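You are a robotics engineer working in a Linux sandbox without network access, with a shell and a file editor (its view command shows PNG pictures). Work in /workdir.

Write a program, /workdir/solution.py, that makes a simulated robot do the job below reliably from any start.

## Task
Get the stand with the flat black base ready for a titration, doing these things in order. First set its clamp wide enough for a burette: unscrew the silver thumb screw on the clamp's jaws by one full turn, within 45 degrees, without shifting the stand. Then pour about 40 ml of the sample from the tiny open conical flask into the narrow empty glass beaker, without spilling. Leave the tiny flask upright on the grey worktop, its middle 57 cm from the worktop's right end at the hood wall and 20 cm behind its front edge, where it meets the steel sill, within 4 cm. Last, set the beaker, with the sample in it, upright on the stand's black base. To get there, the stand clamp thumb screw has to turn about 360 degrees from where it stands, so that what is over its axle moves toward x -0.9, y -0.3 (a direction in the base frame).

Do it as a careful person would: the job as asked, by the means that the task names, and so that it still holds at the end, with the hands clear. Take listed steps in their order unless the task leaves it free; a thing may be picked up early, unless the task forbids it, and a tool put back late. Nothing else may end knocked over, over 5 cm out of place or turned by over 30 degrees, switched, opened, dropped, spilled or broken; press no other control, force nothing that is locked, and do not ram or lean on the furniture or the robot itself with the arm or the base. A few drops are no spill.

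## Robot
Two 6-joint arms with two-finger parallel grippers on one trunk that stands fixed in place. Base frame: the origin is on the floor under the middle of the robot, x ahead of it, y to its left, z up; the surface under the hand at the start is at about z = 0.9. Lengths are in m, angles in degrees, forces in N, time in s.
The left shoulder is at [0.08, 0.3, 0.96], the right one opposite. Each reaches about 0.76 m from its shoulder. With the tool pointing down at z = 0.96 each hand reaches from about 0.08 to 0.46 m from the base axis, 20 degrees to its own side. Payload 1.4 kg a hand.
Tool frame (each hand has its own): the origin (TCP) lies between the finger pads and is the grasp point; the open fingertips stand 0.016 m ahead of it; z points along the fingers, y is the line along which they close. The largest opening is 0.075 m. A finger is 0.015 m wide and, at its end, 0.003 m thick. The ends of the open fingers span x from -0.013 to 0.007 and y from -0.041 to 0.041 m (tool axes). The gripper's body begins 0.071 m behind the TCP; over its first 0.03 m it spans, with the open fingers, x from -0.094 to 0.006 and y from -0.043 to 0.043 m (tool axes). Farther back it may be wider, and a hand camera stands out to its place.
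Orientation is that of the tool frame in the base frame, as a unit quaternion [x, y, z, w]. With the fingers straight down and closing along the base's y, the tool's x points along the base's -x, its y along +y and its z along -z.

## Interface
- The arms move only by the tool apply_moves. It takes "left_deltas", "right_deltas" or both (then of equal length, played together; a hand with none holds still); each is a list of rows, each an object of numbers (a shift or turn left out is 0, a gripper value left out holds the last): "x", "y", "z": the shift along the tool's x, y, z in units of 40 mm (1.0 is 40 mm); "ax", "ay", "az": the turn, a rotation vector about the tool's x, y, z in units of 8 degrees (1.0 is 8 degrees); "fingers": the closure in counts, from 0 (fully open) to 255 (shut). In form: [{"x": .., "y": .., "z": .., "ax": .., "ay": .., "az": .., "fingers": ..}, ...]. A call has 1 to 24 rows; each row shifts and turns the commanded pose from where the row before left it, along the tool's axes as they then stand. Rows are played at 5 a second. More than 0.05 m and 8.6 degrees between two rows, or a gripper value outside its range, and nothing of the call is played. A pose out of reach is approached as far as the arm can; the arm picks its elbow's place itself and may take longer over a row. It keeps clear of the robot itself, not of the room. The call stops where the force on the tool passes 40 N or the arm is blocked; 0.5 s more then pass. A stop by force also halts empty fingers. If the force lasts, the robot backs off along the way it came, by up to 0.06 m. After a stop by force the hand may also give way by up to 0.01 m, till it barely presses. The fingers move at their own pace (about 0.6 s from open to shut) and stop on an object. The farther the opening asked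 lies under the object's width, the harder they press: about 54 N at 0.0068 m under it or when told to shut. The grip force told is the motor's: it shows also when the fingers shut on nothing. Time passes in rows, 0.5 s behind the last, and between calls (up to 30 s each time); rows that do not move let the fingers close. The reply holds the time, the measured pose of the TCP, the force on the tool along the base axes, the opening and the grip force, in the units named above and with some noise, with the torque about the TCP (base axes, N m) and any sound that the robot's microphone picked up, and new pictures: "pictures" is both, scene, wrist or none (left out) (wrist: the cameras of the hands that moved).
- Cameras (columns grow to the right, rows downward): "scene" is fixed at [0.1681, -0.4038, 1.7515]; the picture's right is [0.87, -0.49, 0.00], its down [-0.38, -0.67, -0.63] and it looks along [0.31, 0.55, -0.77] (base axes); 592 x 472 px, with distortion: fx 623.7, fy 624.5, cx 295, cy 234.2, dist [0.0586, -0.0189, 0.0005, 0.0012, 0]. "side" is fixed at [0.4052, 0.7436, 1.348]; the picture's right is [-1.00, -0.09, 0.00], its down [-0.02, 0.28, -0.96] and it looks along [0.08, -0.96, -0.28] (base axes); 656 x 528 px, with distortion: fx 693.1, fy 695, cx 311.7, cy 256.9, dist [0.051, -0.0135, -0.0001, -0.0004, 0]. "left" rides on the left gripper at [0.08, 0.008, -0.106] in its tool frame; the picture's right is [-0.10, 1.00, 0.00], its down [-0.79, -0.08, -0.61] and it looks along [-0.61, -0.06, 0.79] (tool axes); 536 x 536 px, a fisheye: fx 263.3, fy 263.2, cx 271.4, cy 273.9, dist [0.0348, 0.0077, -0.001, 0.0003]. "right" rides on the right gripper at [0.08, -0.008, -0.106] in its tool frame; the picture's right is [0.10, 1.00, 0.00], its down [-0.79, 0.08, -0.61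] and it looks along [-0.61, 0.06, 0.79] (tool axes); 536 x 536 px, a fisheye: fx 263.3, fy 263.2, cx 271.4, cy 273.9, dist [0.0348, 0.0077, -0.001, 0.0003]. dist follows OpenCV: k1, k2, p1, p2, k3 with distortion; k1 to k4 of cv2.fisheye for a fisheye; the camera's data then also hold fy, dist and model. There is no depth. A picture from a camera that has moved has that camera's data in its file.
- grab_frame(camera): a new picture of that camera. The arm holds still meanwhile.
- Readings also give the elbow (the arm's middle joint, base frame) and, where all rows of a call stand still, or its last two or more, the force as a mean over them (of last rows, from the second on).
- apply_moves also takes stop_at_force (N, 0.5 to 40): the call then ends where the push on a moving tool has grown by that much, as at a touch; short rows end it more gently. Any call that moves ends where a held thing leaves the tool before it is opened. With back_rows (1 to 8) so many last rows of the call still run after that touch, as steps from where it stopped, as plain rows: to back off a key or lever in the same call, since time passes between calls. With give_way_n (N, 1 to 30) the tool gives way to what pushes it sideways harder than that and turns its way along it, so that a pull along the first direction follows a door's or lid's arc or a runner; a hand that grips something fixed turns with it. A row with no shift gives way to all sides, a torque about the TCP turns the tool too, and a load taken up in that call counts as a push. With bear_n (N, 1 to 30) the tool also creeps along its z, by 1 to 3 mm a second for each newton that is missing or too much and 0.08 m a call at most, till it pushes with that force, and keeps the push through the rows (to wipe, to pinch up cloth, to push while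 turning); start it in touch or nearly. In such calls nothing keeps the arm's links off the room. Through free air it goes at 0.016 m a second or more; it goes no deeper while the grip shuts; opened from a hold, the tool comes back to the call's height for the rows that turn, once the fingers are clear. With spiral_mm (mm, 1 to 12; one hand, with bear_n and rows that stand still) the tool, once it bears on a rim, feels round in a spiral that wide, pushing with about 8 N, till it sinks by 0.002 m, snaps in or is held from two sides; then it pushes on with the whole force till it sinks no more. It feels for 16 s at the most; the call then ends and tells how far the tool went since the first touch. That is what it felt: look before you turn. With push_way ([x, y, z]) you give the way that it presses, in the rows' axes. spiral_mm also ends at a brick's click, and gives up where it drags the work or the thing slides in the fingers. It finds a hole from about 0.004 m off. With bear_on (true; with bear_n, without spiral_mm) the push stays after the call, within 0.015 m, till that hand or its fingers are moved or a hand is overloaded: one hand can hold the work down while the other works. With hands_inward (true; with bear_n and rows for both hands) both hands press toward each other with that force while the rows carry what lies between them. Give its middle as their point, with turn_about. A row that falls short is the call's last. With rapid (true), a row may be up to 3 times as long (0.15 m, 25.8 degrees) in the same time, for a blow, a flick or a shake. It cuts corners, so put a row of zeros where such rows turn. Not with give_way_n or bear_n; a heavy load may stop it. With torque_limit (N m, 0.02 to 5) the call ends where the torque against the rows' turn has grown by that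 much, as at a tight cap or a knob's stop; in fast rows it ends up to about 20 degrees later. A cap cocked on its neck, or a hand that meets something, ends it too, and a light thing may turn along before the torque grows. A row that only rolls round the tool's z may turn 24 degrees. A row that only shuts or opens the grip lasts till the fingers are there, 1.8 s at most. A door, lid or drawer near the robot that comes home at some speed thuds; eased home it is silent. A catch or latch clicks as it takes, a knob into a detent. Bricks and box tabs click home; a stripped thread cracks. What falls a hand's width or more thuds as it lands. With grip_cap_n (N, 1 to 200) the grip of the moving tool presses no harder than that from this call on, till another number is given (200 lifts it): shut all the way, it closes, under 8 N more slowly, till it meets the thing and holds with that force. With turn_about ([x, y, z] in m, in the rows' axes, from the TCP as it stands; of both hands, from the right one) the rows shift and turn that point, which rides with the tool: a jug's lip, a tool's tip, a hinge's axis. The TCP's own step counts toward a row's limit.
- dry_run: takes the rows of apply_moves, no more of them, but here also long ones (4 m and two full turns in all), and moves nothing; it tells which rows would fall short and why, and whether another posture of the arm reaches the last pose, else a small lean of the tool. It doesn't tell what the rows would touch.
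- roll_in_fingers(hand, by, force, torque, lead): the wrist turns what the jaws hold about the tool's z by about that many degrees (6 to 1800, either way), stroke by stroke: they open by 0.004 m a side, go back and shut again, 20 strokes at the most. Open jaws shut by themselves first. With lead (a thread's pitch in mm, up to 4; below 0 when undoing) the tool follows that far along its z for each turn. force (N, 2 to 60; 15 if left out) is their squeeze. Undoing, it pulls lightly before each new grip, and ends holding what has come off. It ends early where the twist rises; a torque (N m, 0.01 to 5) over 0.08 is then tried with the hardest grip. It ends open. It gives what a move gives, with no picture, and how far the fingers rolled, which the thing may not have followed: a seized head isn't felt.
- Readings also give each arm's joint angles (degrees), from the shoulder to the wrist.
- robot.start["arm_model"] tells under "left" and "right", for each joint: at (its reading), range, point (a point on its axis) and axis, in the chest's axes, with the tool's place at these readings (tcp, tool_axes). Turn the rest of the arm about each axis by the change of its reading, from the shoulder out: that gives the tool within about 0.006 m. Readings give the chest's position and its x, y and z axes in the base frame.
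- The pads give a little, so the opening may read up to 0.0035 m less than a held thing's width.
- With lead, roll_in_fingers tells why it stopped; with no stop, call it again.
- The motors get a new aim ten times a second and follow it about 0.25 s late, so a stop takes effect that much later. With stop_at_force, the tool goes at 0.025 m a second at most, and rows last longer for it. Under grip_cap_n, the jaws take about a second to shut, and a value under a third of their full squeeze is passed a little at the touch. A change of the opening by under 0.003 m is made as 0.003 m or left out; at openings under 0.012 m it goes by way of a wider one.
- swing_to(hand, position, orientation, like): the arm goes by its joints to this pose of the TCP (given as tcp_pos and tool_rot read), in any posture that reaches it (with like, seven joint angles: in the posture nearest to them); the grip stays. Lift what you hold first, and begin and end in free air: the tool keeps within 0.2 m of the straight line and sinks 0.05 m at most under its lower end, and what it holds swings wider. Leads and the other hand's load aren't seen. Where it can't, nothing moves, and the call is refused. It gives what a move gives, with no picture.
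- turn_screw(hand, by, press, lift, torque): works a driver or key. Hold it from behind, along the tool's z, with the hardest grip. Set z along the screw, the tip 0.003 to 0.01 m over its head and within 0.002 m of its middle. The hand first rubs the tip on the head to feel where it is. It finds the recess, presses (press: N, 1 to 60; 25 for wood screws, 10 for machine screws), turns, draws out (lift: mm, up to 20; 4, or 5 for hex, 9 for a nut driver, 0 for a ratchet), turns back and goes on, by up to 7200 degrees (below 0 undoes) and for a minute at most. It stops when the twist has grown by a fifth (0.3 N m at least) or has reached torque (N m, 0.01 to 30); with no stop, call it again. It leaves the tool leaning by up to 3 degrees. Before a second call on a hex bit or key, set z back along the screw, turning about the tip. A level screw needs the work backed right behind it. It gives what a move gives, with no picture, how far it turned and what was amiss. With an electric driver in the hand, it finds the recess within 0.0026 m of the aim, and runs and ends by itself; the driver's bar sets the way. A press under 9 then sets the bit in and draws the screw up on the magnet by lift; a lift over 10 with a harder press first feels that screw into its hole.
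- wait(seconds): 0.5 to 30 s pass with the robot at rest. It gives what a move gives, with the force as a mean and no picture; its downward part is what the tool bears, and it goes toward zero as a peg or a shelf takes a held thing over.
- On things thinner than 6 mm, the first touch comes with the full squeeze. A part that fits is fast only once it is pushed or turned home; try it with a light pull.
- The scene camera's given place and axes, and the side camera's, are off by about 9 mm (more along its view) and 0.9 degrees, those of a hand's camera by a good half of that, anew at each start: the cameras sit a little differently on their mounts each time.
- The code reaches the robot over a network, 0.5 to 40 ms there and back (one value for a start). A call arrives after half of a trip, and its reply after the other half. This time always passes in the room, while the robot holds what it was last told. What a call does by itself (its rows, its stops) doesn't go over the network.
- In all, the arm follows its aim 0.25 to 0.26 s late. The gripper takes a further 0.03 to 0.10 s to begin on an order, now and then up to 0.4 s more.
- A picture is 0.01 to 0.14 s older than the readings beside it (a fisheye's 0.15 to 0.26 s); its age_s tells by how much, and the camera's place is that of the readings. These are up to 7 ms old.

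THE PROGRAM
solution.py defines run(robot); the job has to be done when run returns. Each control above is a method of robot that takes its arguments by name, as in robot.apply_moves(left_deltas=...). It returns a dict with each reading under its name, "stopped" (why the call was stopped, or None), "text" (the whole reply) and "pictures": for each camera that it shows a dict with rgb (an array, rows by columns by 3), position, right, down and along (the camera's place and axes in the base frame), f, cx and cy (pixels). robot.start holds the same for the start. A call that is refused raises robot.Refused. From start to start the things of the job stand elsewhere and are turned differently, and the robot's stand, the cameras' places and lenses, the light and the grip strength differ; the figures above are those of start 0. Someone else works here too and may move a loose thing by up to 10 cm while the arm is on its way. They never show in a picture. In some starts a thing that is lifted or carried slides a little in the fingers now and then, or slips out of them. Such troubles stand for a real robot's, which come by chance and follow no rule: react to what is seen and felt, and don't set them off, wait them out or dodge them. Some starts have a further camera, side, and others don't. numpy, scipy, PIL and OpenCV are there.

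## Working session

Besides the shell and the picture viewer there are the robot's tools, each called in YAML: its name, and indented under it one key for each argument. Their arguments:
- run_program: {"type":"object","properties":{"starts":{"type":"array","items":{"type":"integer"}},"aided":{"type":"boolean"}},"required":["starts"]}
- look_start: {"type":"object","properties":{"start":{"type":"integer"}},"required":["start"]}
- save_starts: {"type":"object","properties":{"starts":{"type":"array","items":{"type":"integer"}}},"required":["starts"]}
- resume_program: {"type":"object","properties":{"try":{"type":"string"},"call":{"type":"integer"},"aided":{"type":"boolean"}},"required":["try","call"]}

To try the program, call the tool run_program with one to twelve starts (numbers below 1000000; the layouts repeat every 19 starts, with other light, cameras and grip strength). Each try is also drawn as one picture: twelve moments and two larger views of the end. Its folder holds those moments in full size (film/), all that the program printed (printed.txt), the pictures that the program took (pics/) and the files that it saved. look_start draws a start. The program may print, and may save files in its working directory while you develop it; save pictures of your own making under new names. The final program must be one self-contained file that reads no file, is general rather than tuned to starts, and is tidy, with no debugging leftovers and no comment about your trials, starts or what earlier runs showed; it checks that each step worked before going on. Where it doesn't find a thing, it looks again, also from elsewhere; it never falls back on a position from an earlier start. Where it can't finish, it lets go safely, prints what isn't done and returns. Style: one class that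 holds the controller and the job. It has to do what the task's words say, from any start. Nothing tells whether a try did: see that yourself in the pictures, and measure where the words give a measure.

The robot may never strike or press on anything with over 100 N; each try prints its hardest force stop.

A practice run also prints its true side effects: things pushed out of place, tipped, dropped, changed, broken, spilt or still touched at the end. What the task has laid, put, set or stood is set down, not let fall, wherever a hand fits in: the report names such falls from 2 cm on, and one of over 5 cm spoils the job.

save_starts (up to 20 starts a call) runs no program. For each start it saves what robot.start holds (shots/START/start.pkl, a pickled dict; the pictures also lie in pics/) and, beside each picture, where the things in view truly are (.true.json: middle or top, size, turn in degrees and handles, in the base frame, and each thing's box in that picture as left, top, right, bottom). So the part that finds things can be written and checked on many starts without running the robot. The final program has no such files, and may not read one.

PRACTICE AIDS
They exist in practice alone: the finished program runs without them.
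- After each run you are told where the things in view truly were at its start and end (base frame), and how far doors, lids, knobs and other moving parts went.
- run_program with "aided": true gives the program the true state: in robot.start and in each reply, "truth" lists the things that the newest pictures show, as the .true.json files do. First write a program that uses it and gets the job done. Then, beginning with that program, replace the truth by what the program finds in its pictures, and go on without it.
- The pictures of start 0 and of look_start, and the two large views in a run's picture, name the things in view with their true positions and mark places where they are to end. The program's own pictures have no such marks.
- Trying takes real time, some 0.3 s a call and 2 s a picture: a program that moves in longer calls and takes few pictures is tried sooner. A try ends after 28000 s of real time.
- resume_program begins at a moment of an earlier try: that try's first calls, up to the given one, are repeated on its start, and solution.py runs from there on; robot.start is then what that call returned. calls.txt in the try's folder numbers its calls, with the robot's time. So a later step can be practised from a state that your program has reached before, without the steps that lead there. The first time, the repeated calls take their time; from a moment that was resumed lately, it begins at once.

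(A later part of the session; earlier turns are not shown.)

```bash
cd /workdir; sed -n 900,1310p solution.py
```

```text
        self.approach("right", pose_after(0, 0.025)[0], *pose_after(0), within=0.003)
        held, gone = self.grip("right", WING_FORCE, narrowest) > narrowest + 0.0015, 0.0
        if held:
            whole = np.clip(wanted - swing, 1, room)
            sweeps = whole * eased(1.5 + whole / 20)
            self.follow("right", [pose_after(sweep) for sweep in sweeps], torque_limit=0.6)
            axes = self.pose("right")[1]
            gone = max(sweeps, key=lambda sweep: np.trace(pose_after(sweep)[1].T @ axes))
            self.call("wait", seconds=1.0)
        self.set_opening("right", WING_OPENING)
        self.move("right", *pose_after(gone, 0.025), speed=0.035)
        return swing * held, swing + gone

    def turn_wing(self):
        """Turns the screw stroke by stroke, and counts its turn by the wing's angle in the pictures."""
        first = angle = self.survey_screw(refine=True)
        for _ in range(MOST_STROKES):
            if angle - first > FULL_TURN - 20:
                break
            least, most = self.make_stroke(angle, first + FULL_TURN - angle)
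            before, angle = angle, nearest_half_turn(self.survey_screw(), angle + (least + most) / 2)
            if abs(angle - before) < 10:
                self.deeper = min(self.deeper + 0.002, 0.004)
        if abs(angle - first - FULL_TURN) > 40:
            raise Trouble(f"the thumb screw has turned by {angle - first:.0f} degrees")

    def unscrew_clamp(self):
        self.expect_screw()
        try:
            self.turn_wing()
            self.done.add(UNSCREW)
        finally:
            self.leave_screw()

    # ---- Seeing the glassware

    @staticmethod
    def glass_outline(glass, eye):
        """The silhouette and the rings of a glass, seen from the eye; all in the glass's own axes."""
        corners, ways = along_line(glass.profile, 0.003)
        slopes = ways[:, 0] / ways[:, 1]
        cosines = (corners[:, 0] + slopes * (eye[2] - corners[:, 1])) / np.hypot(eye[0], eye[1])
        radii, heights, slopes, cosines = np.array([*corners.T, slopes, cosines])[:, np.abs(cosines) < 1]
        facing, points, ways = np.arctan2(eye[1], eye[0]), [], []
        for side in (1, -1):
            outward = circle(1.0, facing + side * np.arccos(cosines))[0]
            points.append(radii[:, None] * outward + np.outer(heights, Z))
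            ways.append(unit(np.cross(outward - np.outer(slopes, Z), eye - points[-1])))
        for radius, height, reach in glass.rings:
            ring, along = circle(radius, facing + np.radians(span(reach, np.degrees(0.003 / radius))))
            points.append(ring + height * Z)
            ways.append(along)
        return np.vstack(points), np.vstack(ways)

    def glass_scores(self, glass, views, centres, shifts, blur):
        """Places round the centres, and how well the pictures show the glass standing at each of them."""
        scores = np.zeros((len(centres), len(shifts)))
        for view in views:
            maps = edge_maps(view, blur)
            last_spot = np.array(maps.shape[:0:-1]) - 1
            for score, centre in zip(scores, centres):
                points, ways = self.glass_outline(glass, view.p - centre)
                pixels, normals = trace(view, centre + points, ways)
                kinds = np.int32(np.round(np.arctan2(normals[:, 1], normals[:, 0]) * 12 / np.pi)) % 12
                slopes = np.array([project(view, centre + points + 0.001 * axis) - pixels for axis in (X, Y, Z)]) * 1000
                spots = np.clip(pixels + np.tensordot(shifts, slopes, 1) + 1.5, 0, last_spot).astype(int)
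                score += maps[kinds, spots[..., 1], spots[..., 0]].mean(1) / len(views)
        return (centres[:, None] + shifts).reshape(-1, 3), scores.ravel()

    def find_glass(self, glass, views, around, reach):
        """The glass's foot within reach of a place, and how well it fits there."""
        centres = self.on_ground(around + grid(span(reach, 0.021), span(reach, 0.021), [0]))
        for shifts, blur in ((grid(span(0.009, 0.003), span(0.009, 0.003), [0]), 1.2),
                             (grid(span(0.004, 0.0005), span(0.004, 0.0005), span(0.005, 0.001)), 0.6)):
            places, scores = self.glass_scores(glass, views, centres, shifts, blur)
            centres = places[scores.argmax()][None]
        return centres[0], scores.max()

    def sight(self, glass, view):
        """The glass's foot as the picture shows it, if its known place is in view. Raises Mishap where it is gone."""
        known = self.feet[glass.name]
        outline = project(view, known + self.glass_outline(glass, view.p - known)[0])
        shown = np.isfinite(sample(view.grey, outline)).mean()
        if shown < 0.5:
            return known
        shifts = grid(span(0.005, 0.001), span(0.005, 0.001), span(0.002, 0.001))
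        places, scores = self.glass_scores(glass, [view], known[None], shifts, 0.6)
        if scores.max() < self.least_likeness * shown:
            self.least_likeness *= 0.85  # so that a glass that merely shows poorly cannot halt the job
            raise Mishap(f"the {glass.name} is not where it was")
        return places[scores.argmax()]

    def note_slide(self, view):
        """Finds the held glass in the picture and notes how far it has slid down between the fingers."""
        (p, R), upright, edges = self.pose("left"), aim(0, self.held.pitch), self.held.hanging
        axes = R @ upright.T
        own = placed(view, (view.p - p - R @ self.hold) @ axes, axes.T @ view.R)
        places, scores = self.glass_scores(edges, [own], np.outer(np.arange(-6, 2), 0.005 * Z),
                                           grid(span(0.012, 0.002), span(0.006, 0.001), span(0.002, 0.001)), 1.0)
        firm, lower = places[:, 2] > -0.006, places[:, 2] < -0.0105
        if scores[lower].max() > scores[firm].max() + edges.lead:
            self.hold, self.slid = self.hold + places[lower][scores[lower].argmax(), 2] * Z @ upright, True

    def check_glasses(self):
        """Sees to it that the glass at hand and the beaker are where they should be. Gives the picture."""
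        view = self.look("left")
        if self.held:
            self.note_slide(view)
        elif self.reached_for is FLASK:
            self.sight(FLASK, view)
        if self.held is not BEAKER:
            self.sight(BEAKER, view)
        return view

    def check_firm(self):
        """Like check_glasses, for moves that need the held glass just where it was gripped."""
        view = self.check_glasses()
        if self.slid:
            raise Mishap(f"the {self.held.name} has slid in the fingers")
        return view

    def view_glassware(self, middle, distance):
        """Pictures of a place on the worktop from three sides, each from as steep and near as there is room."""
        views = []
        for yaw, steepest in ((-40, 48), (-16, 32), (4, 56)):
            for back, pitch in grid([0, 0.03, 0.06, 0.1], np.arange(steepest, 30, -4)):
                R = aim(yaw, pitch)
                p = middle + 0.04 * Z - R @ [0.05, 0, distance - 0.106] + back * unit([-0.7, 0.4, 0.6])
                way = between(self.pose("left"), (p, R), np.linspace(0.3, 1, 8))
                if self.clearances(way, OPEN).min() > 0.015 and self.reaches("left", way[-1:], spare=10.0):
                    views += self.view_from("left", way[-1:])
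                    break
        return views

    def survey_glassware(self):
        """Finds both glasses, from farther off if it must. Gives the pictures."""
        self.set_opening("left", OPEN)
        middle = self.on_ground(np.mean(list(self.feet.values()), 0))
        for distance in (0.22, 0.26, 0.3):
            views = self.view_glassware(middle, distance)
            if len(views) >= 2:
                self.calibrate(views)
                found = {glass.name: self.find_glass(glass, views, middle, 0.21) for glass in (FLASK, BEAKER)}
                if min(score for _, score in found.values()) > 0.16:
                    self.feet = {name: foot for name, (foot, _) in found.items()}
                    return views
            self.park("left")
        raise Trouble("the flask and the beaker were not both found standing")

    # ---- Handling the glassware

    def clearances(self, poses, opening, apart_from=None):
        """How far the left hand and what it holds keep from all else, at each of the poses."""
        parts = [HAND_BULK] + self.finger_parts(opening)
        if self.held:
            for radius, height, _ in self.held.rings:
                ring = circle(radius, np.arange(12) * np.pi / 6)[0] + height * Z
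                parts.append(self.hold + ring @ aim(0, self.held.pitch))
        places, axes = map(np.array, zip(*poses))
        points = places[:, None] + np.vstack(parts) @ axes.transpose(0, 2, 1)
        gaps = np.minimum(self.surroundings.query(points, distance_upper_bound=0.04)[0], 0.04)
        for glass in (FLASK, BEAKER):
            if glass is not self.held and glass is not apart_from:
                x, y, z = np.moveaxis(points - self.feet[glass.name], -1, 0)
                radii = np.interp(z, *glass.profile.T[::-1]) + 0.003
                gaps = np.minimum(gaps, np.maximum(np.hypot(x, y) - radii, z - glass.height))
        return gaps.min(1)

    def roomiest(self, choices, way_of, cost_of, opening, apart_from=None):
        """The choice whose way the left arm reaches with the most room and the least cost."""
        ways = [way_of(choice) for choice in choices]
        gaps = self.clearances([pose for way in ways for pose in way], opening, apart_from).reshape(len(ways), -1)
        costs = (np.maximum(1 - gaps / 0.035, 0) ** 3).mean(1) + [cost_of(choice) for choice in choices]
        for index in np.argsort(costs):
            if gaps[index].min() > 0.004 and self.reaches("left", ways[index], spare=12.0):
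                return choices[index]
        raise Trouble("the left hand has no room at the glassware")

    def glass_pose(self, glass, foot, yaw, out=0.0):
        """The tool's pose that holds the glass at this place, or that share of the way in short of it."""
        R, (back, up) = aim(yaw, glass.pitch), glass.way_in
        hold = self.hold if self.held else glass.in_tool - glass.grip_height * Z @ R
        return foot - R @ hold + out * (up * Z - back * aim(yaw, 0)[:, 2]), R

    def held_place(self):
        """Where the held glass's foot is, and the hand's yaw."""
        p, R = self.pose("left")
        return p + R @ self.hold, np.degrees(np.arctan2(R[1, 2], R[0, 2]))

    def check_grip(self):
        if abs(self.reading["left_grip_width"] - self.held.width) > 0.009 or "left the tool" in self.reading["text"]:
            name, self.held = self.held.name, None
            raise Mishap(f"the {name} is not between the fingers")

    def bear(self, poses):
        """Takes the held glass through the poses."""
        arrived = self.follow("left", poses)
        self.check_grip()
        if not arrived:
            raise Mishap(f"the arm was stopped with the {self.held.name}")

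    def take(self, glass):
        """Grips the glass and lifts it a little. Keeps an eye on the glassware on the way to it."""
        foot = self.feet[glass.name]

        def way_in(yaw):
            before, halfway, there = (self.glass_pose(glass, foot, yaw, out) for out in (1.0, 0.5, 0.0))
            over = np.r_[before[0][:2], foot[2] + 0.17], before[1]
            return [over, *between(over, before, [0.5]), before, halfway, there]

        heading = self.roomiest(np.arange(-60, 21, 5), way_in, lambda yaw: abs(yaw + 20) / 1000, glass.opening, glass)
        above, _, in_front, _, around = way_in(heading)
        self.set_opening("left", glass.opening)
        for pose in (above, in_front):
            self.move("left", *pose, speed=0.08)
            self.reached_for = glass
            self.check_glasses()
        self.approach("left", in_front[0], *around, within=0.004)
        self.check_glasses()
        self.grip("left", glass.force)
        (p, R), up = self.pose("left"), glass.grip_height * Z
        self.held, self.slid = glass, False
        self.hold = (R.T @ (foot + up - p)) * [1, 0, 1] - up @ aim(0, glass.pitch)
        self.check_grip()
        self.arms["left"].load = glass.weight
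        self.bear([self.glass_pose(glass, foot + share * CARRY_HEIGHT * Z, heading) for share in eased(1.2)])
        self.check_firm()

    def carry(self, goal, yaws):
        """Carries the held glass level to the goal, round what is in its way; the hand ends at one of the yaws.

        A route is that last yaw, the way's bulge in x and y, and how early the hand turns."""
        glass, (foot, yaw) = self.held, self.held_place()
        start = np.r_[foot[:2], goal[2], yaw]

        def way(route, shares):
            end = np.r_[goal, route[0]]
            bend = (start + end) / 2 + [route[1], route[2], 0, route[3] * (route[0] - yaw)]
            points = [(1 - s) ** 2 * start + 2 * s * (1 - s) * bend + s * s * end for s in shares]
            return [self.glass_pose(glass, point[:3], point[3]) for point in points]

        def cost(route):
            return abs(route[0] + 25) / 1000 + np.hypot(*route[1:3]) / 3 + abs(route[3]) / 100

        routes = grid(yaws, span(0.15, 0.05), span(0.15, 0.05), [-0.5, 0, 0.5])
        best = self.roomiest(routes, lambda route: way(route, np.linspace(0.1, 1, 10)), cost, glass.width)
        length = np.linalg.norm(goal - foot) + np.hypot(*best[1:3]) / 2 + abs(best[0] - yaw) / 400
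        parts = int(np.ceil(length / 0.07))
        for part in range(parts):
            foot, heading = self.held_place()
            if goal[2] - foot[2] > 0.008:
                self.bear([self.glass_pose(glass, foot + share * (goal - foot) * Z, heading) for share in eased(0.8)])
            self.bear(way(best, (part + eased(0.6 + length / parts / 0.04)) / parts))
            self.check_glasses()

    def set_down(self):
        """Lowers the held glass till something bears it, which shows as the hand lags behind its command."""
        glass, (foot, yaw) = self.held, self.held_place()
        for depth in np.arange(0, 0.07, 0.005):
            self.bear([self.glass_pose(glass, foot - (depth + 0.005 * share) * Z, yaw) for share in eased(0.6)])
            place = self.held_place()[0]
            lag, over = place[2] - foot[2] + depth + 0.005, place[2] - self.on_ground(place)[2]
            if lag > (0.006 if over < 0.007 else 0.013):
                self.arms["left"].load = 0.0
                self.feet[glass.name] = place
                self.move("left", *self.pose("left"))
                return
        raise Trouble(f"nothing bears the {glass.name}")

    def withdraw(self):
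        """Sets down what the left hand holds, opens it and draws it clear of the glassware."""
        if self.held:
            self.set_down()
        glass, self.reached_for, self.held, self.arms["left"].load = self.reached_for, None, None, 0.0
        if glass:
            self.set_opening("left", glass.opening)
            p, R = self.pose("left")
            p = p + glass.way_in[1] * Z - glass.way_in[0] * unit(R[:, 2] * [1, 1, 0])
            self.move("left", p, speed=0.05)
            self.move("left", np.r_[p[:2], max(p[2], self.base[2] + 0.15)], speed=0.08)

    def put(self, goal):
        """Carries the held glass to the goal and leaves it there."""
        yaws = [yaw for yaw in range(-60, 11, 10)
                if self.reaches("left", [self.glass_pose(self.held, goal + 0.09 * Z, yaw, 1.0)], spare=8.0)]
        self.carry(goal + CARRY_HEIGHT * Z, yaws or [-30])
        self.withdraw()

    # ---- Pouring

    def pour_pose(self, yaws, tilt):
        """The tool's pose that tips the flask sideways and a little forward, with its lip over the beaker.

        The hand keeps the first of the yaws while its camera hangs low, and then swings to the second."""
        yaw = np.interp(tilt, (25, FIRST_TILT), yaws)
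        way = aim(yaw - 60, 0)[:, 2]
        tipped = turn(np.cross(Z, way), tilt)
        before, height = (np.interp(tilt, LIP_WAY[:, 0], column) for column in LIP_WAY.T[1:])
        foot = self.feet[BEAKER.name] + height * Z - before * way - tipped @ (FLASK.height * Z + FLASK_LIP * way)
        R = tipped @ aim(yaw, FLASK.pitch)
        return foot - R @ self.hold, R

    def tip(self, yaws, tilt):
        start, self.tilt = self.tilt, tilt
        shares = eased(0.6 + abs(tilt - start) / 15)
        self.bear([self.pour_pose(yaws, start + share * (tilt - start)) for share in shares])

    def read_beaker(self):
        """How many ml the beaker is seen to hold. The liquid's surface shows as a greenish disc."""
        view = self.check_firm()
        foot, heights = self.sight(BEAKER, view), np.arange(0.0, 0.04, 0.00025)
        bands = np.log(ndimage.gaussian_filter(np.float32(view.rgb), (0.8, 0.8, 0)) + 5)
        tint = np.where(np.isnan(view.grey), np.nan, bands[..., 1] - bands[..., 0])
        near_side = circle(BEAKER_BORE, np.arctan2(*(view.p - foot)[1::-1]) + np.radians(span(55, 1.5)))[0]
        tints = sample(tint, project(view, foot + near_side + heights[:, None, None] * Z))
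        steps = 15 * np.nan_to_num(ndimage.gaussian_filter1d(tints, 6, axis=0, order=1)).mean(1)
        steps[np.abs(heights - 0.02) >= 0.013] = 0
        return np.interp(heights[steps.argmax()], *BEAKER_SCALE) if steps.max() > 0.012 else 0.0

    def pour(self):
        """Tips the flask step by step till the beaker shows the dose, and checks that with the flow stopped."""
        yaws = self.roomiest(grid(np.arange(-70, 21, 10), np.arange(-70, -9, 5)),
                             lambda pair: [self.pour_pose(pair, tilt) for tilt in np.linspace(0, LAST_TILT, 10)],
                             lambda pair: abs(pair[0] + 25) / 1000 + abs(pair[1] + 45) / 1000, FLASK.width, BEAKER)
        p, R = self.pour_pose(yaws, 0)
        self.carry(p + R @ self.hold, yaws[:1])
        self.tilt, farthest = 0.0, FIRST_TILT
        try:
            for tilt in (DRY_TILT / 2, DRY_TILT):
                self.check_firm()
                self.tip(yaws, tilt)
            self.poured = min(self.poured, self.read_beaker())
            while self.poured < DOSE - 6 and farthest < LAST_TILT:
                while self.poured < DOSE and farthest < LAST_TILT:
                    farthest += np.clip((DOSE + 2 - self.poured) / 5, 0.7, 3 if farthest < 85 else 2)
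                    self.tip(yaws, farthest)
                    self.call("wait", seconds=4.0 if self.poured else 2.0)
                    self.poured = self.read_beaker()
                self.tip(yaws, DRY_TILT)
                self.call("wait", seconds=1.0)
                self.poured = self.read_beaker()
        finally:
            if self.held:
                self.tip(yaws, 0)
        if self.poured < DOSE - 10:
            raise Trouble(f"the beaker shows only {self.poured:.0f} ml")
        self.done.add(POUR)

    # ---- The job

    def next_step(self, spare_place):
        """Looks at the glassware and does the first step that is due. Tells whether all of them hold."""
        if not self.stand_shows(self.survey_glassware(), 0.35):
            self.survey()
        flask, beaker = self.feet[FLASK.name], self.feet[BEAKER.name]
        flask_goal, beaker_goal = self.corner + FLASK_FROM_CORNER, self.on_stand(BEAKER_ON_BASE)
        if POUR not in self.done or np.linalg.norm(flask - flask_goal) > 0.02:
            self.done.discard(PLACE_FLASK)
            if np.linalg.norm(beaker - flask_goal) < 0.08:
                self.take(BEAKER)
                self.put(spare_place)
                return False
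            self.take(FLASK)
            if POUR not in self.done:
                self.pour()
            self.put(flask_goal)
            return False
        self.done.add(PLACE_FLASK)
        if np.linalg.norm(beaker - beaker_goal) > 0.018:
            self.take(BEAKER)
            self.put(beaker_goal)
            return False
        self.done.add(PLACE_BEAKER)
        return True

    def serve_sample(self):
        """Pours the sample and places both glasses; after a mishap it looks again and goes on."""
        beside_stand = self.on_ground(self.base[:3] + 0.1 * Y)
        views = [view for view in self.views if view.hand == "left"][-len(SURVEY):]
        self.feet = {glass.name: self.find_glass(glass, views, beside_stand, 0.23)[0] for glass in (FLASK, BEAKER)}
        spare_place = self.on_ground(self.feet[BEAKER.name])
        for _ in range(12):
            try:
                self.withdraw()
                if self.next_step(spare_place):
                    return
            except Mishap as mishap:
                print(f"Beginning the step anew, since {mishap}.")
        raise Trouble("the glassware does not stay in the fingers or at its place")

    def attempt(self, *steps):
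        """Does the steps in their order, till one of them fails."""
        try:
            for step in steps:
                step()
        except (Trouble, self.robot.Refused) as trouble:
            print(f"Stopping, since {trouble}.")

    def work(self):
        self.attempt(self.survey, self.unscrew_clamp, self.serve_sample)
        self.attempt(self.withdraw, lambda: self.park("left"))
        undone = [step for step in STEPS if step not in self.done]
        print(f"Not done: {', '.join(undone)}." if undone else f"Done; the beaker shows about {self.poured:.0f} ml.")


def run(robot):
    TitrationSetup(robot).work()
```

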